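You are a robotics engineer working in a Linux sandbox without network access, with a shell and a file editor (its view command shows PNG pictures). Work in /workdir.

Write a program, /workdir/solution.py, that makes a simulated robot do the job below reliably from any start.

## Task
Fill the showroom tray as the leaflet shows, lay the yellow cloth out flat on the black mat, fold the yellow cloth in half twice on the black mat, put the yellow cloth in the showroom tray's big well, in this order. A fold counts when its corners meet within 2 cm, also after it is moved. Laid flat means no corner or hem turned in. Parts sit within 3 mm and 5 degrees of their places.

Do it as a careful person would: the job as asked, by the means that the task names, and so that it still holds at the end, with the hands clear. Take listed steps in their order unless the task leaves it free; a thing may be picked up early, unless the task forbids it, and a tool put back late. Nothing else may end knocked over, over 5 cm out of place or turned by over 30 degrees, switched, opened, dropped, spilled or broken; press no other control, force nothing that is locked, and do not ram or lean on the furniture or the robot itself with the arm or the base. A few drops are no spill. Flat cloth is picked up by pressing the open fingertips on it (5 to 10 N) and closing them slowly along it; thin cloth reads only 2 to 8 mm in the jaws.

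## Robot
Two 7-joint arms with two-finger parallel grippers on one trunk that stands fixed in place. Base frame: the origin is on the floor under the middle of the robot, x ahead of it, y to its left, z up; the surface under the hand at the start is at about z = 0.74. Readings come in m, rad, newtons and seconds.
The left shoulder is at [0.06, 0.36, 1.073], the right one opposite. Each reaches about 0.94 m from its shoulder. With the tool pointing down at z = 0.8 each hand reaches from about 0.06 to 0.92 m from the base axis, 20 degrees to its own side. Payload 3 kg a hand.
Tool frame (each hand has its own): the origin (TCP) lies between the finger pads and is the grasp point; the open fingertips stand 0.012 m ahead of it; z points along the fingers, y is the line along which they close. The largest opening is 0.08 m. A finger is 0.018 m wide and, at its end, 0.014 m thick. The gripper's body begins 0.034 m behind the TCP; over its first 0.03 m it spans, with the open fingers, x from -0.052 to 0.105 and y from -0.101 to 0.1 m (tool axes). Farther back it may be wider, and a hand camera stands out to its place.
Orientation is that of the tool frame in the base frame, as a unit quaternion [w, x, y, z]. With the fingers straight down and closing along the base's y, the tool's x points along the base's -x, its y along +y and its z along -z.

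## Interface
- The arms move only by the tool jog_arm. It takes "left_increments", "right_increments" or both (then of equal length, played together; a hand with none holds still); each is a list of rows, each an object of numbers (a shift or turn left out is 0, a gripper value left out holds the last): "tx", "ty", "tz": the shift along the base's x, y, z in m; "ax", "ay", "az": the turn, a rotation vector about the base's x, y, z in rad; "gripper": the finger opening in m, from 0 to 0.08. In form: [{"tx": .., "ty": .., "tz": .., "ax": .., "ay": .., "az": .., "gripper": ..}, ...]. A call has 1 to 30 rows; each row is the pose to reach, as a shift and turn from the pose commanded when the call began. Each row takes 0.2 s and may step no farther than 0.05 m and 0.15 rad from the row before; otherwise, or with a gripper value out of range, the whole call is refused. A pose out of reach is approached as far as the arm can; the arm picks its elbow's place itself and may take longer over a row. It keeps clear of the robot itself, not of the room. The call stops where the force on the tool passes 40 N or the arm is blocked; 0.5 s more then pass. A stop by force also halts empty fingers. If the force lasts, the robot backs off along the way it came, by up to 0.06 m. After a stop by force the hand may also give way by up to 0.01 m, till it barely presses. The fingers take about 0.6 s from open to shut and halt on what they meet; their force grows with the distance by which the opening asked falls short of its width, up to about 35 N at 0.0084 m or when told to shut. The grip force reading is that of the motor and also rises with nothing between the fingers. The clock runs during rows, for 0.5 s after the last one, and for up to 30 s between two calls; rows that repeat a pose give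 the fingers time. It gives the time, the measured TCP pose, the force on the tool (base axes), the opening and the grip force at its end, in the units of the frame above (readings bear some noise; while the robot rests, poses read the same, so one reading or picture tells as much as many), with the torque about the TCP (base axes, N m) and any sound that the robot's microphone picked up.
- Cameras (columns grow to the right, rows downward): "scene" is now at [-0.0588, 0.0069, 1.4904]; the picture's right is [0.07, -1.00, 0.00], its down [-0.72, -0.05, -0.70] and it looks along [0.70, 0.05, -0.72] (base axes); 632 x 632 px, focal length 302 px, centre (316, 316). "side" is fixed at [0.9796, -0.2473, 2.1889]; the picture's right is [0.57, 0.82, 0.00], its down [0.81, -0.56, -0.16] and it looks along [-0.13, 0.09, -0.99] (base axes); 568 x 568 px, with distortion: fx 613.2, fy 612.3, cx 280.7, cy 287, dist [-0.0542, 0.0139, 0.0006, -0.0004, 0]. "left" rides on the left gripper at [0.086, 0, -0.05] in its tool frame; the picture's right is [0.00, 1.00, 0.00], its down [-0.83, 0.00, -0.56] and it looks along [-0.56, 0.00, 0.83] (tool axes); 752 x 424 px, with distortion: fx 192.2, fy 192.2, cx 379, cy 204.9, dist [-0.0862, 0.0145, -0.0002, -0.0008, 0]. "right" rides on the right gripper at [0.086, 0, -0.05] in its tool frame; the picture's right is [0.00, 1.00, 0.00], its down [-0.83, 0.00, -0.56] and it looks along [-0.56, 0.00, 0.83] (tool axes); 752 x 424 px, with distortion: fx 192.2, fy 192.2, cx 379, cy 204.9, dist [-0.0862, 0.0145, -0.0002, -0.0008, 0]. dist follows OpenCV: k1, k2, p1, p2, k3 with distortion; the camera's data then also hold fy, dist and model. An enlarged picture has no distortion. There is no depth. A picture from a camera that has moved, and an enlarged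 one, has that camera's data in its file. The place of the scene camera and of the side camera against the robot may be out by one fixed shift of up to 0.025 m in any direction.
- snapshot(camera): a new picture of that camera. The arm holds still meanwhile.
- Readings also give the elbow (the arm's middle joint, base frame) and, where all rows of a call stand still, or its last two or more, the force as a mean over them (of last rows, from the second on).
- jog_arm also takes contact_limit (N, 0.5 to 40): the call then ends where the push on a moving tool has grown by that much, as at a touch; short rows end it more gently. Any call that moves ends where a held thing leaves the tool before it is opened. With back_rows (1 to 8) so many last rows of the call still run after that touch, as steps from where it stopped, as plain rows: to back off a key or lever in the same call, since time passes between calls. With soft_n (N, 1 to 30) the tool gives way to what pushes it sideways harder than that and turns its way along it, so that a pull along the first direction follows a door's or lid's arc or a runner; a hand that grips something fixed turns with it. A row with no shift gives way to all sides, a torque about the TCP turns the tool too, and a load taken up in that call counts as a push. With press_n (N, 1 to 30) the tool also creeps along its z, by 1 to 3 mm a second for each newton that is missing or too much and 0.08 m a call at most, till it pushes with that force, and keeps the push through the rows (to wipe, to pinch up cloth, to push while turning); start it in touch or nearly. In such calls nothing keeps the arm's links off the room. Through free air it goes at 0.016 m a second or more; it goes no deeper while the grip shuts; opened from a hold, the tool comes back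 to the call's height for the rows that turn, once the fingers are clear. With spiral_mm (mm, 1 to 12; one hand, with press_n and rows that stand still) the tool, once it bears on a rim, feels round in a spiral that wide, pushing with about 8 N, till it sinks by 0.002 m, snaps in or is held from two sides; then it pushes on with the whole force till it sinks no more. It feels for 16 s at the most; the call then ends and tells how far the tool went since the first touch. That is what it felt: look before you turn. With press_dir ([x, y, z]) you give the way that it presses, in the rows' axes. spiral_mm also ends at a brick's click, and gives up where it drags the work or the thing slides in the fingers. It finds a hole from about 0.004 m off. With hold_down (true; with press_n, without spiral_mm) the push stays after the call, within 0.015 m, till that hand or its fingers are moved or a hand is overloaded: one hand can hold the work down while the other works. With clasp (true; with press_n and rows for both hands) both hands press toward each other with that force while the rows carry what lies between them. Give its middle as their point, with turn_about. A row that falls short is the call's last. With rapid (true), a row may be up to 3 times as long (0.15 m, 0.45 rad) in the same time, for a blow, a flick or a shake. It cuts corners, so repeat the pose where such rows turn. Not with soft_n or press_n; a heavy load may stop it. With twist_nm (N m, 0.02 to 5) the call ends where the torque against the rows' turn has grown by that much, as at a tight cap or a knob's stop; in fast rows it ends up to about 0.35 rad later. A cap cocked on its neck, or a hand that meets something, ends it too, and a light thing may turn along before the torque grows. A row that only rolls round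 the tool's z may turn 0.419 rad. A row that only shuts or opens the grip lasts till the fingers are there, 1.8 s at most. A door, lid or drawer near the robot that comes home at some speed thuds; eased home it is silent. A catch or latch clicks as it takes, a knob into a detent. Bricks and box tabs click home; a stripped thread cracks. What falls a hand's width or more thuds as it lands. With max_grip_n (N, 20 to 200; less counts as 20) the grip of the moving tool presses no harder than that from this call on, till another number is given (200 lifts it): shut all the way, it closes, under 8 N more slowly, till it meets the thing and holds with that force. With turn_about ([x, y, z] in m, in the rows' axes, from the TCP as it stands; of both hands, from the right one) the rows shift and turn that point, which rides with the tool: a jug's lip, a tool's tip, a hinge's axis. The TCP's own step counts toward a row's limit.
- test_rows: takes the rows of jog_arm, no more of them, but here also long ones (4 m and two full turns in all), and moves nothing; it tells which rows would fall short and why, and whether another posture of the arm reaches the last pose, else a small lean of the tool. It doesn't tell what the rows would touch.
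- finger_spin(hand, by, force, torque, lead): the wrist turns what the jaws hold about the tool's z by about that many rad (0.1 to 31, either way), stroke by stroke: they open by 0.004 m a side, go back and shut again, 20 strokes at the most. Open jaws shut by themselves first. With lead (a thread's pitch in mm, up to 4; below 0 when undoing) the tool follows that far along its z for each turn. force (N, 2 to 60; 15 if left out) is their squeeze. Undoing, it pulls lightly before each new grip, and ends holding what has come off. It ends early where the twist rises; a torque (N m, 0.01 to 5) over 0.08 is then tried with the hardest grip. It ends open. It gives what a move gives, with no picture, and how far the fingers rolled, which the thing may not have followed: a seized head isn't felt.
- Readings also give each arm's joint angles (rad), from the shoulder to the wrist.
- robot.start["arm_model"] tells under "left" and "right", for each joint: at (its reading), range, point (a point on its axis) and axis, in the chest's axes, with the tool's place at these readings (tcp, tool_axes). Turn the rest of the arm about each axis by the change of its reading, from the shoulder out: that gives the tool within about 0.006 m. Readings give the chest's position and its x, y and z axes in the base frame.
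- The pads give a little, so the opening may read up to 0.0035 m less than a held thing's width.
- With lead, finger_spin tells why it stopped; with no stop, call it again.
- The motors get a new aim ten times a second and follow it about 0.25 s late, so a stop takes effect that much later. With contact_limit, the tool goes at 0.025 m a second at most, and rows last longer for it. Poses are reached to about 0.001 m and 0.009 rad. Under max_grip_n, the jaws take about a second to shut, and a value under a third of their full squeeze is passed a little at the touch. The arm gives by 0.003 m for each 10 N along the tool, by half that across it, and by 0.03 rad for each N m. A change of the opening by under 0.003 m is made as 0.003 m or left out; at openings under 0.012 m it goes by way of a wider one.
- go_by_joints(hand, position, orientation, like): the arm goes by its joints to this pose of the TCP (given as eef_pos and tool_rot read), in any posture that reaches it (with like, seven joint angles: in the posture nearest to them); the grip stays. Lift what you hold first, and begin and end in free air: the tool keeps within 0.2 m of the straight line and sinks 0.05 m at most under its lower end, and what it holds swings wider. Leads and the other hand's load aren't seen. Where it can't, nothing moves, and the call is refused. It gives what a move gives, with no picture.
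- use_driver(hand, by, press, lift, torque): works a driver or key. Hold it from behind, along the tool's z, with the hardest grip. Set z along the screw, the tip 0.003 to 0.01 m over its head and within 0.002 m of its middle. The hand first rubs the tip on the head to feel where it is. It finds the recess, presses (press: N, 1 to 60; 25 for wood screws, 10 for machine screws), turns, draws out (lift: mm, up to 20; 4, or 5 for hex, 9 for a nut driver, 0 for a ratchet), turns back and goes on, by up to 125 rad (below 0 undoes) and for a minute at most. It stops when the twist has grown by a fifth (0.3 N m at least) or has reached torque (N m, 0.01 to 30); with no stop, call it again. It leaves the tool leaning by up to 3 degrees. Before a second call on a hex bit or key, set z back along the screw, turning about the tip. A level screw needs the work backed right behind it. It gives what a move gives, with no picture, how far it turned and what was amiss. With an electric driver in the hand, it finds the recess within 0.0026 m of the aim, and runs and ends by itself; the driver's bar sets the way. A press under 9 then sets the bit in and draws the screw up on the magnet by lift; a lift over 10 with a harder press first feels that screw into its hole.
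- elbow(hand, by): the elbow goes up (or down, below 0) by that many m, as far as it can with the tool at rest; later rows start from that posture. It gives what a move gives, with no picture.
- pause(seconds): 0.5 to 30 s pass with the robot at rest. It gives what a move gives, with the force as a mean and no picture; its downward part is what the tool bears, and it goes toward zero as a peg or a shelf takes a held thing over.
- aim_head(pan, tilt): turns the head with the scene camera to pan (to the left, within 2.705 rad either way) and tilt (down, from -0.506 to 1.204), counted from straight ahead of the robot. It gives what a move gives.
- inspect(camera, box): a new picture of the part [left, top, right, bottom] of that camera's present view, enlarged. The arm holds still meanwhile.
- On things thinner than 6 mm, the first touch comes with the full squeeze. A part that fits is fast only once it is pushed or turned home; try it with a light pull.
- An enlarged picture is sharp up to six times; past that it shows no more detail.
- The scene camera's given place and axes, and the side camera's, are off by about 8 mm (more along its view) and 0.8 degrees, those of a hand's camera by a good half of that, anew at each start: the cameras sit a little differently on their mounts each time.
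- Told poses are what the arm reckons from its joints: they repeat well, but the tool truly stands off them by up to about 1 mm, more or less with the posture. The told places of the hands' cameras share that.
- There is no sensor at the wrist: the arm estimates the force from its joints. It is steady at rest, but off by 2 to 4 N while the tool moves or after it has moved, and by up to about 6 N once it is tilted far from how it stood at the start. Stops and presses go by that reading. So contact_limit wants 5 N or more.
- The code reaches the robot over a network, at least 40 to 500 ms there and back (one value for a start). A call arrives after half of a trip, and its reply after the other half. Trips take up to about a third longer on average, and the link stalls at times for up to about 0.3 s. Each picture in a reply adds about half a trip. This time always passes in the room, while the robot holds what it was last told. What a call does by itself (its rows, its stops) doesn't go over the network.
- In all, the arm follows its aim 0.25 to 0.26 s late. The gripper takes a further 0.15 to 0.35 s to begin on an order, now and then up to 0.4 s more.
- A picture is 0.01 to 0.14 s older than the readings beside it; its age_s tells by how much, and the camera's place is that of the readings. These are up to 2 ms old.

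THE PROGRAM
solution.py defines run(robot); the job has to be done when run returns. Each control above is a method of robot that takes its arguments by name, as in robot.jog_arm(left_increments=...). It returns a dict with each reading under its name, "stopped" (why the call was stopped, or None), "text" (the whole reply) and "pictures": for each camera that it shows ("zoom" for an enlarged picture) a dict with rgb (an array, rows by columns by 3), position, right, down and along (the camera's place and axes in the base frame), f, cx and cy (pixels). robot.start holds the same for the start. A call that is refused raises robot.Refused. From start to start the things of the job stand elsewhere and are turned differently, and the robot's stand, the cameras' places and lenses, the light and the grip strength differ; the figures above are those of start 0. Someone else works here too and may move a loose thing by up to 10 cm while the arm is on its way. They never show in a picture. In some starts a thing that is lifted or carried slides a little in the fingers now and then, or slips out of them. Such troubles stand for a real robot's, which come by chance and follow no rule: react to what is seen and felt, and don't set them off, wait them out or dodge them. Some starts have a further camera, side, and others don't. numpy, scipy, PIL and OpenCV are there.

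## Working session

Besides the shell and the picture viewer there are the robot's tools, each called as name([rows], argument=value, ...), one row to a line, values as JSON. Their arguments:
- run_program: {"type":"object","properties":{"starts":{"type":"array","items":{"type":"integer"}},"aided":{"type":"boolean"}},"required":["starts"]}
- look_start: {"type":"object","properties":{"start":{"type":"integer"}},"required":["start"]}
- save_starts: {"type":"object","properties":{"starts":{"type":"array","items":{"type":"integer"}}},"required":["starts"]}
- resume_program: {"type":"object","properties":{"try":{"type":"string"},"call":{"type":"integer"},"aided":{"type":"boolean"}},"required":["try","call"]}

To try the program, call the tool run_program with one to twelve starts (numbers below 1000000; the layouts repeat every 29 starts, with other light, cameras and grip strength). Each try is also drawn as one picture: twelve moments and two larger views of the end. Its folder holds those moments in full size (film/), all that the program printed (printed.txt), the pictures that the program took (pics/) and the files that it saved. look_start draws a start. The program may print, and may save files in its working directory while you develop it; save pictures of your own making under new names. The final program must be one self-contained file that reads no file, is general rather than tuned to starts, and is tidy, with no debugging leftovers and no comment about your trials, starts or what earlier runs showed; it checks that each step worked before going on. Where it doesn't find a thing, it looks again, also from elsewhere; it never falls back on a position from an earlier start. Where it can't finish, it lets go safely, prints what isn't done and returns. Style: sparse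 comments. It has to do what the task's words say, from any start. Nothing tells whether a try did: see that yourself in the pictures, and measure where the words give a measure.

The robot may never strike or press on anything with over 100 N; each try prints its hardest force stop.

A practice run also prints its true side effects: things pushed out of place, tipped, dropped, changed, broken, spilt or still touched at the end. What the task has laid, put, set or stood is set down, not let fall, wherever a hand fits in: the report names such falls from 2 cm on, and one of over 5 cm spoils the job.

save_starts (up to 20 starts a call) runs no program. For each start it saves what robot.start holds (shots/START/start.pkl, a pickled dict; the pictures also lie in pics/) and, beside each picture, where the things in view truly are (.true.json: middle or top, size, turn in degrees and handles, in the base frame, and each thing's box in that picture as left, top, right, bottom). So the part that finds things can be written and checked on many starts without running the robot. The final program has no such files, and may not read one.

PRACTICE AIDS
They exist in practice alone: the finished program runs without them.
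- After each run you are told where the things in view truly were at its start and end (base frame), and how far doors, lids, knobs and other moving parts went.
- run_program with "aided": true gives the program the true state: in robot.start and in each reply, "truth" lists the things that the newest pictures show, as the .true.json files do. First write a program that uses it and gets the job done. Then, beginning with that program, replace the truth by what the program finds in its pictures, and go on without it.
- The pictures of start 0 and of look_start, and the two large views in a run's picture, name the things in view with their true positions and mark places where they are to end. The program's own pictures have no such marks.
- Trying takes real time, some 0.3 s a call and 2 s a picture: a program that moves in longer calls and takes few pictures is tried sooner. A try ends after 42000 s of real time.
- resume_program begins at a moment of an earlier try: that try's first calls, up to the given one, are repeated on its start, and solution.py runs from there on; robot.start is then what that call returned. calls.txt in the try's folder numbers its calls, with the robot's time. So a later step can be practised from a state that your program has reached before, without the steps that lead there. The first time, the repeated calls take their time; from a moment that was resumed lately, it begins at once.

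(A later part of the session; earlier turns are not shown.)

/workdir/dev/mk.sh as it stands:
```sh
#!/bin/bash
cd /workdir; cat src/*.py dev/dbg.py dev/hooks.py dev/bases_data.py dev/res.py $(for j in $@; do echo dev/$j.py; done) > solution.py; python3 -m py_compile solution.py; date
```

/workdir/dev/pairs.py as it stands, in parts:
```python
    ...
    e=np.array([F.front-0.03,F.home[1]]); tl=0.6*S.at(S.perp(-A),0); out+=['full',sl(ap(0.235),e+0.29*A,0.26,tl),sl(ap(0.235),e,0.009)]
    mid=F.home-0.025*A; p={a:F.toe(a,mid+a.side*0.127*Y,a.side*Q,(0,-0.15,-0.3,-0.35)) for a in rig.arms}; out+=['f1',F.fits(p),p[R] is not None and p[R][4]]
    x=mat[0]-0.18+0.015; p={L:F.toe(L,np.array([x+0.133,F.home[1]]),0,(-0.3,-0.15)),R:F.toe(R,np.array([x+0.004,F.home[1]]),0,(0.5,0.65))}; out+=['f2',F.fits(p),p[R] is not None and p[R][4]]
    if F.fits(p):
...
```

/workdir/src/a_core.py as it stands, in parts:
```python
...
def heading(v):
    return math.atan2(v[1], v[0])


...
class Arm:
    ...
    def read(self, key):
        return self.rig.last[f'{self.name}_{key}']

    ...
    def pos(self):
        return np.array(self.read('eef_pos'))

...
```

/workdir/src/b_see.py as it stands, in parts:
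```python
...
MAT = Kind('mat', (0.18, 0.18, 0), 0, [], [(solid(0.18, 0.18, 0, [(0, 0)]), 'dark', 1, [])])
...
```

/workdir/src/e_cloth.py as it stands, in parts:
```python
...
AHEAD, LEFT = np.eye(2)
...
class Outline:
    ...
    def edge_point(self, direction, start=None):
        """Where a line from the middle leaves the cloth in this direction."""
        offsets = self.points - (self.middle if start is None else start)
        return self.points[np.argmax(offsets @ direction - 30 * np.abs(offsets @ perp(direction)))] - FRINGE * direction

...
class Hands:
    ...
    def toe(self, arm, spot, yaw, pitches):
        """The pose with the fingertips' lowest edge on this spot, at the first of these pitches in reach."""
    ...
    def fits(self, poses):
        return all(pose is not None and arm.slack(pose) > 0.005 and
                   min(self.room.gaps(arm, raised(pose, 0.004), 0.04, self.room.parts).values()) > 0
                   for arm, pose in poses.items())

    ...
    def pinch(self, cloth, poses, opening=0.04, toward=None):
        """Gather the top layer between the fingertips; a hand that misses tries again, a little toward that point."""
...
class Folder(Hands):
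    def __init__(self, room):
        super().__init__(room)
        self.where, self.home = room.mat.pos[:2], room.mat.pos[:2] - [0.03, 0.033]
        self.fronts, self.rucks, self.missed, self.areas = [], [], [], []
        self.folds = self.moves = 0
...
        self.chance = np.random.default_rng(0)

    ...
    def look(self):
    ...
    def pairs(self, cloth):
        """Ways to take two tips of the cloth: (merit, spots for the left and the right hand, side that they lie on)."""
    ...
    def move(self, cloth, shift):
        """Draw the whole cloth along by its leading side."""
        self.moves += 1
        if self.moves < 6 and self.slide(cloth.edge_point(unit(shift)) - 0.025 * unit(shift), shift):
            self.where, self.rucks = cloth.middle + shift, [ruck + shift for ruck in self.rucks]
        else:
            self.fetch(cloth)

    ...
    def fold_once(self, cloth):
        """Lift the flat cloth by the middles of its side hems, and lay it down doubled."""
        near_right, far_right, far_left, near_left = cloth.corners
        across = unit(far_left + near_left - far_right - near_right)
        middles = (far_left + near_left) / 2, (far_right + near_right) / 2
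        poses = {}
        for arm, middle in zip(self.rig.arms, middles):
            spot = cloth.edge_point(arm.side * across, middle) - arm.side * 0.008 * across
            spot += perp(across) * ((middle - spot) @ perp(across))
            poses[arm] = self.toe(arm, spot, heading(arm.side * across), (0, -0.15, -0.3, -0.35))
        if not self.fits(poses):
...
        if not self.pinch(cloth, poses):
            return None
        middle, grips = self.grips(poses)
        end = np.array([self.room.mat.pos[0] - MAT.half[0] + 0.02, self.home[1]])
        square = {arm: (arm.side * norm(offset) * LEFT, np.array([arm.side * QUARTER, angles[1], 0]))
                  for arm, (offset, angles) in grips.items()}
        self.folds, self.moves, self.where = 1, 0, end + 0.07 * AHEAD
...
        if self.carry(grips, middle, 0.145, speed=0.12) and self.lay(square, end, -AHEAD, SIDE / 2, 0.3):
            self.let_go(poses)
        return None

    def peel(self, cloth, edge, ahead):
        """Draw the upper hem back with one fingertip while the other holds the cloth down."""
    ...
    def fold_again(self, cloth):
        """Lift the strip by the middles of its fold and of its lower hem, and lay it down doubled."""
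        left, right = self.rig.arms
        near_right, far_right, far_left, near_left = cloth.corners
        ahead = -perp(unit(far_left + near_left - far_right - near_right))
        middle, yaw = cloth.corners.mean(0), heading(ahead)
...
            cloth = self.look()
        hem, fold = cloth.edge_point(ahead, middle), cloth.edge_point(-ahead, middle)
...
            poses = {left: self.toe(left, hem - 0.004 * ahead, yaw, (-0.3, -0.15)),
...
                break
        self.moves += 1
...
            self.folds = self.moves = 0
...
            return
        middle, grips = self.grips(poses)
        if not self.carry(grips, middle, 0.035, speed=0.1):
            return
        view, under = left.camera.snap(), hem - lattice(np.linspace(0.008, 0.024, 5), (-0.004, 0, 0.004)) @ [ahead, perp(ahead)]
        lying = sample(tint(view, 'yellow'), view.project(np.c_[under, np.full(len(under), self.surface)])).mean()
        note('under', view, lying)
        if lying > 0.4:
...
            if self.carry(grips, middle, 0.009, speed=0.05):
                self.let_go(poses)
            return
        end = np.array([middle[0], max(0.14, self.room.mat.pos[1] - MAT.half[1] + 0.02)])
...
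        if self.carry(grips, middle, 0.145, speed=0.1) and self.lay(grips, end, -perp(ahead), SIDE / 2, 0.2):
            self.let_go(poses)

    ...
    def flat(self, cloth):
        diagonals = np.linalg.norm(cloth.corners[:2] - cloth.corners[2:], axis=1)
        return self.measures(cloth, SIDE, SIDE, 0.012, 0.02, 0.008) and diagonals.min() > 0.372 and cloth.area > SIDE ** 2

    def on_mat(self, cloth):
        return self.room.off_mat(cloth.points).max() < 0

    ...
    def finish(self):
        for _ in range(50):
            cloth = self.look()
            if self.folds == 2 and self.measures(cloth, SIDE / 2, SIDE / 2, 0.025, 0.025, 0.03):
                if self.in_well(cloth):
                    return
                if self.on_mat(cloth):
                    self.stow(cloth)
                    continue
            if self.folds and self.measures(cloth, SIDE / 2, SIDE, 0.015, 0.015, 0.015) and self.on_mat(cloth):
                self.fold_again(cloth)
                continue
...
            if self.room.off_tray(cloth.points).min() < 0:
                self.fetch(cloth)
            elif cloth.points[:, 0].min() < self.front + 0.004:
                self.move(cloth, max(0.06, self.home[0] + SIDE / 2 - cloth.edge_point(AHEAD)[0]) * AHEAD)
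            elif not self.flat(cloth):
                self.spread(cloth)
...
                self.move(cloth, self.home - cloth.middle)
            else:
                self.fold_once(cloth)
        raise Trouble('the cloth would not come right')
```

```bash
cd /workdir && python3 - <<'EOF'
p='src/e_cloth.py'; s=open(p).read()
def rep(a,b):
    global s
    assert s.count(a)==1,(s.count(a),a); s=s.replace(a,b)
rep("room.mat.pos[:2], room.mat.pos[:2] - 0.03\n","room.mat.pos[:2], room.mat.pos[:2] - [0.03, 0.033]\n")
rep("        self.over_edge = False\n","        self.over_edge = self.laid = self.peeled = False\n")
rep("heading(arm.side * across), (0, -0.15, -0.3))","heading(arm.side * across), (0, -0.15, -0.3, -0.35))")
rep("return self.move(cloth, self.home - 0.01 - cloth.middle)","return self.move(cloth, self.home - 0.025 * AHEAD - cloth.middle)")
rep("MAT.half[0] + 0.025, self.home[1]])","MAT.half[0] + 0.02, self.home[1]])")
rep("self.folds, self.moves, self.where = 1, 0, end + 0.07 * AHEAD","self.folds, self.moves, self.peeled, self.where = 1, 0, False, end + 0.07 * AHEAD")
rep('''        if not self.peel(cloth, cloth.edge_point(ahead, middle), ahead):
            return
        cloth = self.look()
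        hem, fold = cloth.edge_point(ahead, middle), cloth.edge_point(-ahead, middle)
        poses = {left: self.toe(left, hem - 0.004 * ahead, yaw, (-0.3, -0.15)),
                 right: self.toe(right, fold + 0.004 * ahead, yaw, (0.5, 0.65))}
        if not (self.fits(poses) and self.pinch(cloth, poses)):
            return
''','''        if not self.peeled:
            self.peeled = self.peel(cloth, cloth.edge_point(ahead, middle), ahead)
            cloth = self.look()
        hem, fold = cloth.edge_point(ahead, middle), cloth.edge_point(-ahead, middle)
        for skew in (0, 0.15, 0.3):
            poses = {left: self.toe(left, hem - 0.004 * ahead, yaw, (-0.3, -0.15)),
                     right: self.toe(right, fold + (0.004 + 0.027 * skew) * ahead, yaw + skew, (0.5, 0.65))}
            if self.fits(poses):
                break
        self.moves += 1
        if self.moves > 4 or not self.fits(poses):
            self.folds = self.moves = 0
        if not (self.folds and self.peeled and self.pinch(cloth, poses)):
            return
''')
rep('''        if lying > 0.4:
            if self.carry''','''        if lying > 0.4:
            self.peeled = False
            if self.carry''')
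rep("max(0.1, self.room.mat.pos[1] - MAT.half[1] + 0.02)","max(0.14, self.room.mat.pos[1] - MAT.half[1] + 0.02)")
rep("self.folds, self.where = 2, end + 0.07 * LEFT","self.folds, self.moves, self.where = 2, 0, end + 0.07 * LEFT")
rep('''            self.folds = 0
            if self.room.off_tray''','''            self.folds, self.laid = 0, self.flat(cloth) and (self.laid or self.on_mat(cloth))
            if self.room.off_tray''')
rep("            elif not self.on_mat(cloth):\n","            elif not self.laid:\n")
rep("self.folds, self.moves, self.peeled, self.where = 1, 0, False, end + 0.07 * AHEAD","self.folds, self.moves, self.where = 1, 0, end + 0.07 * AHEAD\n        self.laid = self.peeled = False")
open(p,'w').write(s)
p='dev/pairs.py'; s=open(p).read()
rep("mid=F.home;","mid=F.home-0.025*A;"); rep("(0,-0.15,-0.3)) for a","(0,-0.15,-0.3,-0.35)) for a"); rep("x=mat[0]-0.18+0.02;","x=mat[0]-0.18+0.015;"); rep("max(0.1,","max(0.14,")
open(p,'w').write(s)
EOF
sed -i 's/LIMIT = \[16\]/LIMIT = [22]/' dev/m_cloth.py; dev/mk.sh m_cloth k2; python3 dev/pairs.py
```

```text
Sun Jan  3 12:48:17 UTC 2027
(np.float64(0.73), np.float64(0.24)) t0.3 0.3 0.29 0.3 0.3 full [201, 55] [370, 182] f1 True 0.0 f2 True 0.5 [93, 45] [47, 158] [np.float64(-0.29), np.float64(0.49)]
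(np.float64(0.73), np.float64(0.29)) t0.4 0.29 0.29 0.3 0.3 full [202, 24] [371, 145] f1 True 0.0 f2 True 0.5 [93, 45] [46, 158] [np.float64(-0.29), np.float64(0.49)]
(np.float64(0.78), np.float64(0.24)) t0.1 0.27 0.3 0.3 0.3 full [151, 21] [322, 147] f1 True -0.15 f2 True 0.5 [44, 16] [23, 124] [np.float64(-0.2), np.float64(0.49)]
(np.float64(0.78), np.float64(0.14)) t0.0 0.27 0.3 0.3 0.3 full [138, 66] [305, 211] f1 True 0.0 f2 True 0.5 [43, 16] [22, 125] [np.float64(-0.2), np.float64(0.49)]
(np.float64(0.73), np.float64(0.19)) t0.0 0.3 0.29 0.3 0.3 full [196, 83] [363, 216] f1 True 0.0 f2 True 0.5 [93, 45] [46, 158] [np.float64(-0.29), np.float64(0.49)]
(np.float64(0.78), np.float64(0.19)) t0.0 0.27 0.3 0.3 0.3 full [147, 41] [316, 180] f1 True 0.0 f2 True 0.5 [43, 16] [22, 125] [np.float64(-0.2), np.float64(0.49)]
(np.float64(0.73), np.float64(0.34)) t0.3 0.29 0.29 0.3 0.3 full [198, 20] [366, 106] f1 True -0.3 f2 True 0.65 [96, 19] [59, 135] [np.float64(-0.29), np.float64(0.63)]
(np.float64(0.73), np.float64(0.14)) t0.0 0.3 0.29 0.3 0.3 full [187, 109] [351, 249] f1 True 0.0 f2 True 0.5 [92, 45] [46, 158] [np.float64(-0.29), np.float64(0.49)]
```

run_program(starts=[116,117,118,119,122,123,125,126,131,132,139,141], aided=true)

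```text
start 116: the program ran to its end; ended at 1425 s after 679 calls; force stops 0; side effects: none; picture: runs/048_start116/film.png
truly, at the start (base frame, m): small cleaner bottle middle [0.645, -0.198, 0.78], turned -129.0 degrees; round watch charger middle [0.862, -0.05, 0.746], turned 97.0 degrees; green watch head middle [0.747, -0.205, 0.745], turned -100.0 degrees; green strap pack middle [0.697, 0.03, 0.772], turned -19.0 degrees; round watch charger middle [0.663, -0.105, 0.746], turned -9.0 degrees; purple watch head middle [0.725, -0.14, 0.745], turned -1.0 degrees; purple strap pack middle [0.719, -0.044, 0.772], turned -171.0 degrees; round watch charger middle [0.812, 0.021, 0.746], turned 145.0 degrees; orange watch head middle [0.568, -0.189, 0.745], turned -154.0 degrees; orange strap pack middle [0.785, -0.127, 0.772], turned -156.0 degrees; round watch charger middle [0.634, -0.016, 0.746], turned -162.0 degrees; red watch head middle [0.561, -0.063, 0.745], turned 131.0 degrees; red strap pack middle [0.787, -0.056, 0.772], turned -68.0 degrees; yellow cloth middle [0.757, 0.263, 0.759], its own corners [[0.731, 0.367, 0.743], [0.724, 0.287, 0.743], [0.747, 0.14, 0.743], [0.69, 0.222, 0.756]], 25% lying open; black mat top [0.73, 0.24, 0.742], turned -90.0 degrees; showroom tray's big well top [0.638, -0.335, 0.748], turned -90.0 degrees
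truly, at the end (base frame, m): small cleaner bottle middle [0.847, -0.475, 0.788], turned 59.0 degrees; round watch charger middle [0.849, -0.425, 0.754], turned 37.0 degrees; green watch head middle [0.771, -0.282, 0.753], turned -90.0 degrees; green strap pack middle [0.574, -0.47, 0.78], turned -90.0 degrees; round watch charger middle [0.848, -0.325, 0.754], turned 6.0 degrees; purple watch head middle [0.77, -0.345, 0.753], turned -90.0 degrees; purple strap pack middle [0.617, -0.47, 0.78], turned 90.0 degrees; round watch charger middle [0.848, -0.375, 0.754], turned 85.0 degrees; orange watch head middle [0.77, -0.406, 0.753], turned -90.0 degrees; orange strap pack middle [0.662, -0.471, 0.78], turned -90.0 degrees; round watch charger middle [0.848, -0.275, 0.754], turned -162.0 degrees; red watch head middle [0.771, -0.468, 0.753], turned -90.0 degrees; red strap pack middle [0.706, -0.471, 0.78], turned -90.0 degrees; yellow cloth middle [0.629, 0.208, 0.746], its own corners [[0.69, 0.346, 0.747], [0.693, 0.338, 0.745], [0.682, 0.075, 0.761], [0.692, 0.075, 0.749]], 48% lying open; black mat top [0.73, 0.24, 0.742], turned -90.0 degrees; showroom tray's big well top [0.638, -0.335, 0.748], turned -90.0 degrees
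Trouble('limit')

start 117: the program ran to its end; ended at 1152 s after 676 calls; force stops 0; side effects: none; picture: runs/048_start117/film.png
truly, at the start (base frame, m): small cleaner bottle middle [0.679, 0.065, 0.78], turned 163.0 degrees; round watch charger middle [0.832, 0.011, 0.746], turned 148.0 degrees; green watch head middle [0.709, -0.142, 0.745], turned -85.0 degrees; green strap pack middle [0.742, -0.014, 0.772], turned -132.0 degrees; round watch charger middle [0.561, -0.092, 0.746], turned 47.0 degrees; purple watch head middle [0.871, -0.069, 0.745], turned -19.0 degrees; purple strap pack middle [0.59, 0.061, 0.772], turned -162.0 degrees; round watch charger middle [0.632, -0.087, 0.746], turned -157.0 degrees; orange watch head middle [0.645, -0.025, 0.745], turned 94.0 degrees; orange strap pack middle [0.863, -0.132, 0.772], turned 0.0 degrees; round watch charger middle [0.767, 0.049, 0.746], turned -39.0 degrees; red watch head middle [0.603, -0.156, 0.745], turned -119.0 degrees; red strap pack middle [0.539, 0.065, 0.772], turned -93.0 degrees; yellow cloth middle [0.74, 0.292, 0.757], its own corners [[0.699, 0.39, 0.743], [0.716, 0.303, 0.744], [0.758, 0.149, 0.743], [0.662, 0.289, 0.746]], 28% lying open; black mat top [0.73, 0.29, 0.742], turned -90.0 degrees; showroom tray's big well top [0.638, -0.285, 0.748], turned -90.0 degrees
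truly, at the end (base frame, m): small cleaner bottle middle [0.679, 0.065, 0.78], turned 163.0 degrees; round watch charger middle [0.848, -0.324, 0.754], turned 88.0 degrees; green watch head middle [0.77, -0.233, 0.753], turned -90.0 degrees; green strap pack middle [0.647, -0.396, 0.773], turned -94.0 degrees; round watch charger middle [0.848, -0.224, 0.754], turned 48.0 degrees; purple watch head middle [0.771, -0.294, 0.753], turned -90.0 degrees; purple strap pack middle [0.591, -0.308, 0.78], turned -101.0 degrees; round watch charger middle [0.848, -0.274, 0.754], turned 159.0 degrees; orange watch head middle [0.771, -0.356, 0.753], turned -90.0 degrees; orange strap pack middle [0.638, -0.231, 0.78], turned 0.0 degrees; round watch charger middle [0.849, -0.375, 0.754], turned -113.0 degrees; red watch head middle [0.77, -0.417, 0.753], turned -89.0 degrees; red strap pack middle [0.706, -0.42, 0.78], turned -90.0 degrees; yellow cloth middle [0.74, 0.292, 0.757], its own corners [[0.699, 0.39, 0.743], [0.716, 0.303, 0.744], [0.758, 0.149, 0.743], [0.662, 0.289, 0.746]], 28% lying open; black mat top [0.73, 0.29, 0.742], turned -90.0 degrees; showroom tray's big well top [0.638, -0.285, 0.748], turned -90.0 degrees
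Trouble('not found: green strap pack')

start 118: the program ran to its end; ended at 1503 s after 830 calls; force stops 0; side effects: none; picture: runs/048_start118/film.png
truly, at the start (base frame, m): small cleaner bottle middle [0.648, 0.009, 0.78], turned -90.0 degrees; round watch charger middle [0.641, -0.091, 0.746], turned -127.0 degrees; green watch head middle [0.739, -0.189, 0.745], turned -66.0 degrees; green strap pack middle [0.827, -0.135, 0.772], turned -6.0 degrees; round watch charger middle [0.646, -0.157, 0.746], turned -91.0 degrees; purple watch head middle [0.907, -0.109, 0.745], turned -22.0 degrees; purple strap pack middle [0.698, -0.002, 0.772], turned 73.0 degrees; round watch charger middle [0.751, -0.104, 0.746], turned 109.0 degrees; orange watch head middle [0.587, -0.002, 0.745], turned 110.0 degrees; orange strap pack middle [0.813, -0.076, 0.772], turned -42.0 degrees; round watch charger middle [0.841, -0.205, 0.746], turned 114.0 degrees; red watch head middle [0.829, 0.014, 0.745], turned 110.0 degrees; red strap pack middle [0.754, -0.027, 0.772], turned -106.0 degrees; yellow cloth middle [0.786, 0.245, 0.761], its own corners [[0.817, 0.328, 0.743], [0.79, 0.24, 0.743], [0.709, 0.143, 0.743], [0.723, 0.296, 0.744]], 28% lying open; black mat top [0.78, 0.24, 0.742], turned -90.0 degrees; showroom tray's big well top [0.688, -0.335, 0.748], turned -90.0 degrees
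truly, at the end (base frame, m): small cleaner bottle middle [0.898, -0.474, 0.788], turned -88.0 degrees; round watch charger middle [0.898, -0.324, 0.754], turned -115.0 degrees; green watch head middle [0.819, -0.282, 0.753], turned -89.0 degrees; green strap pack middle [0.625, -0.47, 0.78], turned -90.0 degrees; round watch charger middle [0.897, -0.275, 0.754], turned -61.0 degrees; purple watch head middle [0.82, -0.344, 0.753], turned -90.0 degrees; purple strap pack middle [0.668, -0.471, 0.78], turned 90.0 degrees; round watch charger middle [0.898, -0.425, 0.754], turned 34.0 degrees; orange watch head middle [0.82, -0.406, 0.753], turned -89.0 degrees; orange strap pack middle [0.712, -0.471, 0.78], turned -89.0 degrees; round watch charger middle [0.898, -0.374, 0.754], turned -21.0 degrees; red watch head middle [0.821, -0.469, 0.753], turned -89.0 degrees; red strap pack middle [0.757, -0.469, 0.78], turned -90.0 degrees; yellow cloth middle [0.771, 0.047, 0.746], its own corners [[0.866, -0.099, 0.745], [0.682, -0.048, 0.741], [0.619, 0.16, 0.743], [0.827, 0.113, 0.744]], 71% lying open; black mat top [0.78, 0.24, 0.742], turned -90.0 degrees; showroom tray's big well top [0.688, -0.335, 0.748], turned -90.0 degrees
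Trouble('limit')

start 119: the program ran to its end; ended at 1554 s after 668 calls; force stops 0; side effects: none; picture: runs/048_start119/film.png
truly, at the start (base frame, m): small cleaner bottle middle [0.714, -0.177, 0.78], turned 123.0 degrees; round watch charger middle [0.664, -0.283, 0.746], turned 71.0 degrees; green watch head middle [0.769, -0.3, 0.745], turned -76.0 degrees; green strap pack middle [0.76, -0.129, 0.772], turned 174.0 degrees; round watch charger middle [0.833, -0.244, 0.746], turned -59.0 degrees; purple watch head middle [0.878, -0.3, 0.745], turned -2.0 degrees; purple strap pack middle [0.65, -0.225, 0.772], turned -36.0 degrees; round watch charger middle [0.699, -0.114, 0.746], turned 104.0 degrees; orange watch head middle [0.812, -0.18, 0.745], turned 79.0 degrees; orange strap pack middle [0.924, -0.305, 0.772], turned 92.0 degrees; round watch charger middle [0.91, -0.195, 0.746], turned 9.0 degrees; red watch head middle [0.598, -0.158, 0.745], turned -95.0 degrees; red strap pack middle [0.826, -0.116, 0.772], turned -77.0 degrees; yellow cloth middle [0.739, 0.133, 0.761], its own corners [[0.773, 0.215, 0.743], [0.738, 0.133, 0.743], [0.673, 0.02, 0.743], [0.699, 0.187, 0.745]], 25% lying open; black mat top [0.78, 0.14, 0.742], turned -90.0 degrees; showroom tray's big well top [0.688, -0.435, 0.748], turned -90.0 degrees
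truly, at the end (base frame, m): small cleaner bottle middle [0.899, -0.575, 0.788], turned 123.0 degrees; round watch charger middle [0.898, -0.525, 0.754], turned 41.0 degrees; green watch head middle [0.82, -0.382, 0.753], turned -91.0 degrees; green strap pack middle [0.624, -0.57, 0.78], turned -90.0 degrees; round watch charger middle [0.898, -0.426, 0.754], turned -44.0 degrees; purple watch head middle [0.82, -0.444, 0.753], turned -90.0 degrees; purple strap pack middle [0.668, -0.571, 0.78], turned -90.0 degrees; round watch charger middle [0.898, -0.375, 0.754], turned 164.0 degrees; orange watch head middle [0.82, -0.506, 0.753], turned -90.0 degrees; orange strap pack middle [0.712, -0.57, 0.78], turned 91.0 degrees; round watch charger middle [0.897, -0.475, 0.754], turned -51.0 degrees; red watch head middle [0.821, -0.568, 0.753], turned -90.0 degrees; red strap pack middle [0.756, -0.569, 0.78], turned -90.0 degrees; yellow cloth middle [0.769, 0.026, 0.75], its own corners [[0.834, -0.064, 0.749], [0.738, 0.117, 0.748], [0.613, 0.059, 0.755], [0.838, -0.019, 0.769]], 41% lying open; black mat top [0.78, 0.14, 0.742], turned -90.0 degrees; showroom tray's big well top [0.688, -0.435, 0.748], turned -90.0 degrees
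Trouble('limit')

start 122: the program ran to its end; ended at 1397 s after 639 calls; force stops 0; side effects: none; picture: runs/048_start122/film.png
truly, at the start (base frame, m): small cleaner bottle middle [0.754, -0.111, 0.78], turned 4.0 degrees; round watch charger middle [0.56, -0.032, 0.746], turned 36.0 degrees; green watch head middle [0.697, -0.251, 0.745], turned -60.0 degrees; green strap pack middle [0.619, -0.041, 0.772], turned 58.0 degrees; round watch charger middle [0.71, -0.178, 0.746], turned 35.0 degrees; purple watch head middle [0.758, -0.251, 0.745], turned -84.0 degrees; purple strap pack middle [0.592, -0.173, 0.772], turned -26.0 degrees; round watch charger middle [0.846, -0.129, 0.746], turned -1.0 degrees; orange watch head middle [0.561, -0.233, 0.745], turned -67.0 degrees; orange strap pack middle [0.592, -0.116, 0.772], turned -109.0 degrees; round watch charger middle [0.74, -0.037, 0.746], turned 90.0 degrees; red watch head middle [0.902, -0.203, 0.745], turned -11.0 degrees; red strap pack middle [0.855, -0.043, 0.772], turned 50.0 degrees; yellow cloth middle [0.659, 0.204, 0.757], its own corners [[0.702, 0.307, 0.743], [0.677, 0.217, 0.742], [0.602, 0.062, 0.743], [0.58, 0.235, 0.747]], 28% lying open; black mat top [0.73, 0.19, 0.742], turned -90.0 degrees; showroom tray's big well top [0.638, -0.385, 0.748], turned -90.0 degrees
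truly, at the end (base frame, m): small cleaner bottle middle [0.848, -0.524, 0.788], turned 4.0 degrees; round watch charger middle [0.848, -0.425, 0.754], turned 14.0 degrees; green watch head middle [0.77, -0.333, 0.753], turned -90.0 degrees; green strap pack middle [0.574, -0.521, 0.78], turned 90.0 degrees; round watch charger middle [0.848, -0.325, 0.754], turned 35.0 degrees; purple watch head middle [0.771, -0.394, 0.753], turned -90.0 degrees; purple strap pack middle [0.618, -0.52, 0.78], turned -90.0 degrees; round watch charger middle [0.848, -0.475, 0.754], turned -80.0 degrees; orange watch head middle [0.77, -0.456, 0.753], turned -90.0 degrees; orange strap pack middle [0.662, -0.52, 0.78], turned -90.0 degrees; round watch charger middle [0.848, -0.375, 0.754], turned 78.0 degrees; red watch head middle [0.77, -0.517, 0.753], turned -90.0 degrees; red strap pack middle [0.706, -0.521, 0.78], turned 90.0 degrees; yellow cloth middle [0.629, 0.158, 0.745], its own corners [[0.687, 0.024, 0.754], [0.689, 0.025, 0.743], [0.693, 0.295, 0.743], [0.693, 0.29, 0.751]], 50% lying open; black mat top [0.73, 0.19, 0.742], turned -90.0 degrees; showroom tray's big well top [0.638, -0.385, 0.748], turned -90.0 degrees
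Trouble('limit')

start 123: the program ran to its end; ended at 1498 s after 625 calls; force stops 0; side effects: none; picture: runs/048_start123/film.png
truly, at the start (base frame, m): small cleaner bottle middle [0.604, -0.153, 0.78], turned 39.0 degrees; round watch charger middle [0.762, -0.116, 0.746], turned -78.0 degrees; green watch head middle [0.767, -0.26, 0.745], turned -89.0 degrees; green strap pack middle [0.923, -0.236, 0.772], turned -151.0 degrees; round watch charger middle [0.612, -0.092, 0.746], turned -167.0 degrees; purple watch head middle [0.706, -0.119, 0.745], turned 89.0 degrees; purple strap pack middle [0.673, -0.178, 0.772], turned -157.0 degrees; round watch charger middle [0.819, -0.017, 0.746], turned -28.0 degrees; orange watch head middle [0.836, -0.225, 0.745], turned -8.0 degrees; orange strap pack middle [0.741, -0.035, 0.772], turned -70.0 degrees; round watch charger middle [0.829, -0.147, 0.746], turned -154.0 degrees; red watch head middle [0.621, -0.254, 0.745], turned -96.0 degrees; red strap pack middle [0.741, -0.182, 0.772], turned -101.0 degrees; yellow cloth middle [0.75, 0.19, 0.763], its own corners [[0.782, 0.283, 0.743], [0.75, 0.196, 0.744], [0.662, 0.105, 0.743], [0.665, 0.169, 0.755]], 23% lying open; black mat top [0.78, 0.19, 0.742], turned -90.0 degrees; showroom tray's big well top [0.688, -0.385, 0.748], turned -90.0 degrees
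truly, at the end (base frame, m): small cleaner bottle middle [0.898, -0.526, 0.788], turned 40.0 degrees; round watch charger middle [0.898, -0.424, 0.754], turned 87.0 degrees; green watch head middle [0.819, -0.332, 0.753], turned -90.0 degrees; green strap pack middle [0.624, -0.521, 0.78], turned 91.0 degrees; round watch charger middle [0.897, -0.325, 0.754], turned -91.0 degrees; purple watch head middle [0.82, -0.395, 0.753], turned -90.0 degrees; purple strap pack middle [0.668, -0.521, 0.78], turned -89.0 degrees; round watch charger middle [0.898, -0.475, 0.754], turned -73.0 degrees; orange watch head middle [0.819, -0.456, 0.753], turned -90.0 degrees; orange strap pack middle [0.712, -0.521, 0.78], turned -90.0 degrees; round watch charger middle [0.898, -0.375, 0.754], turned -169.0 degrees; red watch head middle [0.821, -0.519, 0.753], turned -90.0 degrees; red strap pack middle [0.756, -0.521, 0.78], turned -90.0 degrees; yellow cloth middle [0.677, 0.158, 0.745], its own corners [[0.74, 0.022, 0.743], [0.74, 0.03, 0.751], [0.737, 0.293, 0.756], [0.726, 0.293, 0.759]], 49% lying open; black mat top [0.78, 0.19, 0.742], turned -90.0 degrees; showroom tray's big well top [0.688, -0.385, 0.748], turned -90.0 degrees
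Trouble('limit')

start 125: the program ran to its end; ended at 1475 s after 686 calls; force stops 0; side effects: none; picture: runs/048_start125/film.png
truly, at the start (base frame, m): small cleaner bottle middle [0.73, -0.048, 0.78], turned -48.0 degrees; round watch charger middle [0.648, -0.053, 0.746], turned 93.0 degrees; green watch head middle [0.708, -0.19, 0.745], turned -86.0 degrees; green strap pack middle [0.847, -0.052, 0.772], turned -18.0 degrees; round watch charger middle [0.608, -0.191, 0.746], turned 22.0 degrees; purple watch head middle [0.811, -0.186, 0.745], turned 3.0 degrees; purple strap pack middle [0.695, 0.028, 0.772], turned -106.0 degrees; round watch charger middle [0.636, -0.11, 0.746], turned 170.0 degrees; orange watch head middle [0.758, -0.118, 0.745], turned -154.0 degrees; orange strap pack middle [0.759, -0.207, 0.772], turned -94.0 degrees; round watch charger middle [0.572, -0.1, 0.746], turned 0.0 degrees; red watch head middle [0.854, -0.114, 0.745], turned 129.0 degrees; red strap pack middle [0.594, 0.017, 0.772], turned -64.0 degrees; yellow cloth middle [0.724, 0.243, 0.76], its own corners [[0.724, 0.34, 0.743], [0.71, 0.249, 0.743], [0.711, 0.106, 0.743], [0.654, 0.266, 0.744]], 28% lying open; black mat top [0.73, 0.24, 0.742], turned -90.0 degrees; showroom tray's big well top [0.638, -0.335, 0.748], turned -90.0 degrees
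truly, at the end (base frame, m): small cleaner bottle middle [0.848, -0.475, 0.788], turned -48.0 degrees; round watch charger middle [0.848, -0.425, 0.754], turned 3.0 degrees; green watch head middle [0.77, -0.282, 0.753], turned -90.0 degrees; green strap pack middle [0.574, -0.469, 0.78], turned -90.0 degrees; round watch charger middle [0.848, -0.275, 0.754], turned 22.0 degrees; purple watch head middle [0.77, -0.345, 0.753], turned -90.0 degrees; purple strap pack middle [0.618, -0.47, 0.78], turned -90.0 degrees; round watch charger middle [0.848, -0.375, 0.754], turned -85.0 degrees; orange watch head middle [0.77, -0.406, 0.753], turned -90.0 degrees; orange strap pack middle [0.662, -0.471, 0.78], turned -90.0 degrees; round watch charger middle [0.849, -0.324, 0.754], turned 30.0 degrees; red watch head middle [0.77, -0.467, 0.753], turned -91.0 degrees; red strap pack middle [0.706, -0.471, 0.78], turned -90.0 degrees; yellow cloth middle [0.591, 0.214, 0.738], its own corners [[0.729, 0.079, 0.747], [0.663, 0.301, 0.743], [0.497, 0.349, 0.702], [0.5, 0.096, 0.691]], 74% lying open; black mat top [0.73, 0.24, 0.742], turned -90.0 degrees; showroom tray's big well top [0.638, -0.335, 0.748], turned -90.0 degrees
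Trouble('limit')

start 126: the program ran to its end; ended at 610 s after 351 calls; force stops 0; side effects: none; picture: runs/048_start126/film.png
truly, at the start (base frame, m): small cleaner bottle middle [0.573, 0.038, 0.78], turned 170.0 degrees; round watch charger middle [0.85, 0.075, 0.746], turned 47.0 degrees; green watch head middle [0.738, -0.096, 0.745], turned -82.0 degrees; green strap pack middle [0.642, -0.073, 0.772], turned 72.0 degrees; round watch charger middle [0.75, -0.023, 0.746], turned 80.0 degrees; purple watch head middle [0.761, 0.103, 0.745], turned 130.0 degrees; purple strap pack middle [0.56, 0.111, 0.772], turned -86.0 degrees; round watch charger middle [0.856, -0.106, 0.746], turned 33.0 degrees; orange watch head middle [0.554, -0.018, 0.745], turned -90.0 degrees; orange strap pack middle [0.845, -0.04, 0.772], turned -91.0 degrees; round watch charger middle [0.664, -0.014, 0.746], turned -95.0 degrees; red watch head middle [0.691, 0.103, 0.745], turned -147.0 degrees; red strap pack middle [0.684, 0.042, 0.772], turned 39.0 degrees; yellow cloth middle [0.777, 0.354, 0.765], its own corners [[0.808, 0.446, 0.743], [0.766, 0.363, 0.743], [0.708, 0.252, 0.743], [0.719, 0.4, 0.745]], 25% lying open; black mat top [0.73, 0.34, 0.742], turned -90.0 degrees; showroom tray's big well top [0.638, -0.235, 0.748], turned -90.0 degrees
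truly, at the end (base frame, m): small cleaner bottle middle [0.583, -0.29, 0.788], turned 170.0 degrees; round watch charger middle [0.847, -0.325, 0.754], turned -27.0 degrees; green watch head middle [0.77, -0.182, 0.753], turned -90.0 degrees; green strap pack middle [0.583, -0.181, 0.78], turned 60.0 degrees; round watch charger middle [0.849, -0.175, 0.754], turned -55.0 degrees; purple watch head middle [0.77, -0.244, 0.753], turned -90.0 degrees; purple strap pack middle [0.618, -0.37, 0.78], turned -90.0 degrees; round watch charger middle [0.848, -0.275, 0.754], turned -26.0 degrees; orange watch head middle [0.77, -0.306, 0.753], turned -90.0 degrees; orange strap pack middle [0.639, -0.234, 0.78], turned 120.0 degrees; round watch charger middle [0.848, -0.225, 0.754], turned -22.0 degrees; red watch head middle [0.77, -0.369, 0.753], turned -90.0 degrees; red strap pack middle [0.716, -0.297, 0.776], turned 64.0 degrees; yellow cloth middle [0.777, 0.354, 0.765], its own corners [[0.808, 0.446, 0.743], [0.766, 0.363, 0.743], [0.708, 0.252, 0.743], [0.719, 0.4, 0.745]], 25% lying open; black mat top [0.73, 0.34, 0.742], turned -90.0 degrees; showroom tray's big well top [0.638, -0.235, 0.748], turned -90.0 degrees
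Trouble('not found: red strap pack')

start 131: the program ran to its end; ended at 1320 s after 659 calls; force stops 0; side effects: none; picture: runs/048_start131/film.png
truly, at the start (base frame, m): small cleaner bottle middle [0.631, 0.114, 0.78], turned -155.0 degrees; round watch charger middle [0.526, -0.002, 0.746], turned 114.0 degrees; green watch head middle [0.729, -0.092, 0.745], turned -85.0 degrees; green strap pack middle [0.642, -0.013, 0.772], turned 122.0 degrees; round watch charger middle [0.72, 0.128, 0.746], turned 61.0 degrees; purple watch head middle [0.832, 0.003, 0.745], turned -72.0 degrees; purple strap pack middle [0.771, 0.07, 0.772], turned 1.0 degrees; round watch charger middle [0.609, 0.054, 0.746], turned -53.0 degrees; orange watch head middle [0.648, -0.088, 0.745], turned 81.0 degrees; orange strap pack middle [0.858, 0.112, 0.772], turned 80.0 degrees; round watch charger middle [0.729, -0.012, 0.746], turned 17.0 degrees; red watch head middle [0.683, 0.05, 0.745], turned 167.0 degrees; red strap pack middle [0.788, -0.076, 0.772], turned 166.0 degrees; yellow cloth middle [0.728, 0.35, 0.76], its own corners [[0.74, 0.44, 0.743], [0.725, 0.348, 0.742], [0.663, 0.23, 0.743], [0.685, 0.408, 0.747]], 27% lying open; black mat top [0.73, 0.34, 0.742], turned -90.0 degrees; showroom tray's big well top [0.638, -0.235, 0.748], turned -90.0 degrees
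truly, at the end (base frame, m): small cleaner bottle middle [0.848, -0.375, 0.788], turned -155.0 degrees; round watch charger middle [0.848, -0.175, 0.754], turned 98.0 degrees; green watch head middle [0.77, -0.182, 0.753], turned -90.0 degrees; green strap pack middle [0.573, -0.371, 0.78], turned 90.0 degrees; round watch charger middle [0.848, -0.225, 0.754], turned 16.0 degrees; purple watch head middle [0.769, -0.244, 0.753], turned -89.0 degrees; purple strap pack middle [0.618, -0.371, 0.78], turned -90.0 degrees; round watch charger middle [0.848, -0.275, 0.754], turned -53.0 degrees; orange watch head middle [0.771, -0.306, 0.753], turned -90.0 degrees; orange strap pack middle [0.662, -0.371, 0.78], turned 90.0 degrees; round watch charger middle [0.848, -0.325, 0.754], turned 15.0 degrees; red watch head middle [0.77, -0.369, 0.753], turned -89.0 degrees; red strap pack middle [0.706, -0.37, 0.78], turned -90.0 degrees; yellow cloth middle [0.584, 0.303, 0.732], its own corners [[0.505, 0.438, 0.673], [0.5, 0.181, 0.685], [0.706, 0.167, 0.752], [0.712, 0.438, 0.743]], 76% lying open; black mat top [0.73, 0.34, 0.742], turned -90.0 degrees; showroom tray's big well top [0.638, -0.235, 0.748], turned -90.0 degrees
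Trouble('limit')

start 132: the program ran to its end; ended at 1561 s after 633 calls; force stops 0; side effects: none; picture: runs/048_start132/film.png
truly, at the start (base frame, m): small cleaner bottle middle [0.596, -0.121, 0.78], turned 139.0 degrees; round watch charger middle [0.568, -0.215, 0.746], turned -52.0 degrees; green watch head middle [0.72, -0.276, 0.745], turned -95.0 degrees; green strap pack middle [0.66, -0.167, 0.772], turned -8.0 degrees; round watch charger middle [0.783, -0.161, 0.746], turned 133.0 degrees; purple watch head middle [0.654, -0.084, 0.745], turned 106.0 degrees; purple strap pack middle [0.716, -0.129, 0.772], turned -176.0 degrees; round watch charger middle [0.868, -0.238, 0.746], turned -79.0 degrees; orange watch head middle [0.863, -0.123, 0.745], turned -88.0 degrees; orange strap pack middle [0.772, -0.086, 0.772], turned 12.0 degrees; round watch charger middle [0.573, -0.302, 0.746], turned -62.0 degrees; red watch head middle [0.646, -0.271, 0.745], turned 135.0 degrees; red strap pack middle [0.71, -0.19, 0.772], turned 80.0 degrees; yellow cloth middle [0.782, 0.144, 0.76], its own corners [[0.809, 0.24, 0.743], [0.756, 0.169, 0.743], [0.695, 0.069, 0.743], [0.708, 0.1, 0.743]], 22% lying open; black mat top [0.73, 0.14, 0.742], turned -90.0 degrees; showroom tray's big well top [0.638, -0.435, 0.748], turned -90.0 degrees
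truly, at the end (base frame, m): small cleaner bottle middle [0.848, -0.575, 0.788], turned 139.0 degrees; round watch charger middle [0.848, -0.475, 0.754], turned -112.0 degrees; green watch head middle [0.769, -0.381, 0.753], turned -90.0 degrees; green strap pack middle [0.574, -0.57, 0.78], turned -90.0 degrees; round watch charger middle [0.848, -0.524, 0.754], turned -31.0 degrees; purple watch head middle [0.77, -0.444, 0.753], turned -90.0 degrees; purple strap pack middle [0.617, -0.57, 0.78], turned -90.0 degrees; round watch charger middle [0.848, -0.424, 0.754], turned -109.0 degrees; orange watch head middle [0.77, -0.506, 0.753], turned -90.0 degrees; orange strap pack middle [0.662, -0.571, 0.78], turned 90.0 degrees; round watch charger middle [0.847, -0.374, 0.754], turned -47.0 degrees; red watch head middle [0.771, -0.567, 0.753], turned -90.0 degrees; red strap pack middle [0.705, -0.57, 0.78], turned 90.0 degrees; yellow cloth middle [0.652, 0.128, 0.748], its own corners [[0.697, -0.01, 0.746], [0.669, -0.017, 0.75], [0.688, 0.196, 0.743], [0.687, 0.203, 0.743]], 45% lying open; black mat top [0.73, 0.14, 0.742], turned -90.0 degrees; showroom tray's big well top [0.638, -0.435, 0.748], turned -90.0 degrees
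Trouble('limit')

start 139: the program ran to its end; ended at 520 s after 313 calls; force stops 1, the hardest at 40 N; side effects: none; picture: runs/048_start139/film.png
truly, at the start (base frame, m): small cleaner bottle middle [0.686, 0.108, 0.78], turned -72.0 degrees; round watch charger middle [0.819, 0.111, 0.746], turned -140.0 degrees; green watch head middle [0.72, -0.054, 0.745], turned -83.0 degrees; green strap pack middle [0.791, -0.029, 0.772], turned -110.0 degrees; round watch charger middle [0.589, -0.007, 0.746], turned -142.0 degrees; purple watch head middle [0.548, 0.068, 0.745], turned 46.0 degrees; purple strap pack middle [0.792, -0.101, 0.772], turned 18.0 degrees; round watch charger middle [0.548, 0.131, 0.746], turned -107.0 degrees; orange watch head middle [0.571, -0.089, 0.745], turned -85.0 degrees; orange strap pack middle [0.619, 0.083, 0.772], turned -1.0 degrees; round watch charger middle [0.748, 0.125, 0.746], turned 36.0 degrees; red watch head middle [0.648, -0.025, 0.745], turned 5.0 degrees; red strap pack middle [0.722, 0.029, 0.772], turned 134.0 degrees; yellow cloth middle [0.789, 0.355, 0.759], its own corners [[0.801, 0.447, 0.743], [0.78, 0.359, 0.743], [0.737, 0.233, 0.743], [0.715, 0.386, 0.748]], 29% lying open; black mat top [0.73, 0.34, 0.742], turned -90.0 degrees; showroom tray's big well top [0.638, -0.235, 0.748], turned -90.0 degrees
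truly, at the end (base frame, m): small cleaner bottle middle [0.686, 0.108, 0.78], turned -72.0 degrees; round watch charger middle [0.848, -0.276, 0.754], turned -66.0 degrees; green watch head middle [0.77, -0.182, 0.753], turned -90.0 degrees; green strap pack middle [0.574, -0.371, 0.78], turned -90.0 degrees; round watch charger middle [0.848, -0.225, 0.754], turned 158.0 degrees; purple watch head middle [0.769, -0.244, 0.753], turned -90.0 degrees; purple strap pack middle [0.618, -0.37, 0.78], turned 90.0 degrees; round watch charger middle [0.848, -0.176, 0.754], turned -61.0 degrees; orange watch head middle [0.77, -0.306, 0.753], turned -90.0 degrees; orange strap pack middle [0.676, -0.343, 0.777], turned -8.0 degrees; round watch charger middle [0.848, -0.325, 0.754], turned -110.0 degrees; red watch head middle [0.77, -0.368, 0.753], turned -90.0 degrees; red strap pack middle [0.706, -0.37, 0.78], turned 90.0 degrees; yellow cloth middle [0.789, 0.355, 0.759], its own corners [[0.801, 0.447, 0.743], [0.78, 0.359, 0.743], [0.737, 0.233, 0.743], [0.715, 0.386, 0.748]], 29% lying open; black mat top [0.73, 0.34, 0.742], turned -90.0 degrees; showroom tray's big well top [0.638, -0.235, 0.748], turned -90.0 degrees
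Trouble('not found: orange strap pack')

start 141: the program ran to its end; ended at 1517 s after 731 calls; force stops 0; side effects: none; picture: runs/048_start141/film.png
truly, at the start (base frame, m): small cleaner bottle middle [0.7, -0.139, 0.78], turned -57.0 degrees; round watch charger middle [0.719, -0.221, 0.746], turned -172.0 degrees; green watch head middle [0.711, -0.277, 0.745], turned -95.0 degrees; green strap pack middle [0.725, -0.078, 0.772], turned 103.0 degrees; round watch charger middle [0.537, -0.004, 0.748], turned 60.0 degrees; purple watch head middle [0.797, -0.142, 0.745], turned 11.0 degrees; purple strap pack middle [0.798, -0.236, 0.772], turned -89.0 degrees; round watch charger middle [0.656, -0.08, 0.746], turned -99.0 degrees; orange watch head middle [0.641, -0.168, 0.745], turned 11.0 degrees; orange strap pack middle [0.593, -0.121, 0.772], turned -97.0 degrees; round watch charger middle [0.864, -0.276, 0.746], turned -86.0 degrees; red watch head middle [0.534, -0.091, 0.745], turned 121.0 degrees; red strap pack middle [0.627, -0.306, 0.772], turned 40.0 degrees; yellow cloth middle [0.773, 0.19, 0.761], its own corners [[0.734, 0.28, 0.743], [0.747, 0.196, 0.743], [0.785, 0.069, 0.743], [0.702, 0.177, 0.755]], 26% lying open; black mat top [0.73, 0.14, 0.742], turned -90.0 degrees; showroom tray's big well top [0.638, -0.435, 0.748], turned -90.0 degrees
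truly, at the end (base frame, m): small cleaner bottle middle [0.848, -0.575, 0.788], turned -57.0 degrees; round watch charger middle [0.848, -0.475, 0.754], turned -172.0 degrees; green watch head middle [0.77, -0.383, 0.753], turned -90.0 degrees; green strap pack middle [0.574, -0.571, 0.78], turned 90.0 degrees; round watch charger middle [0.848, -0.375, 0.754], turned 59.0 degrees; purple watch head middle [0.77, -0.444, 0.753], turned -89.0 degrees; purple strap pack middle [0.618, -0.571, 0.78], turned -90.0 degrees; round watch charger middle [0.848, -0.525, 0.754], turned -144.0 degrees; orange watch head middle [0.77, -0.506, 0.753], turned -90.0 degrees; orange strap pack middle [0.662, -0.571, 0.78], turned -90.0 degrees; round watch charger middle [0.847, -0.425, 0.754], turned -131.0 degrees; red watch head middle [0.77, -0.568, 0.753], turned -89.0 degrees; red strap pack middle [0.706, -0.57, 0.78], turned 90.0 degrees; yellow cloth middle [0.726, 0.039, 0.744], its own corners [[0.819, -0.105, 0.743], [0.814, 0.161, 0.755], [0.601, 0.186, 0.743], [0.609, -0.064, 0.757]], 87% lying open; black mat top [0.73, 0.14, 0.742], turned -90.0 degrees; showroom tray's big well top [0.638, -0.435, 0.748], turned -90.0 degrees
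Trouble('limit')
```

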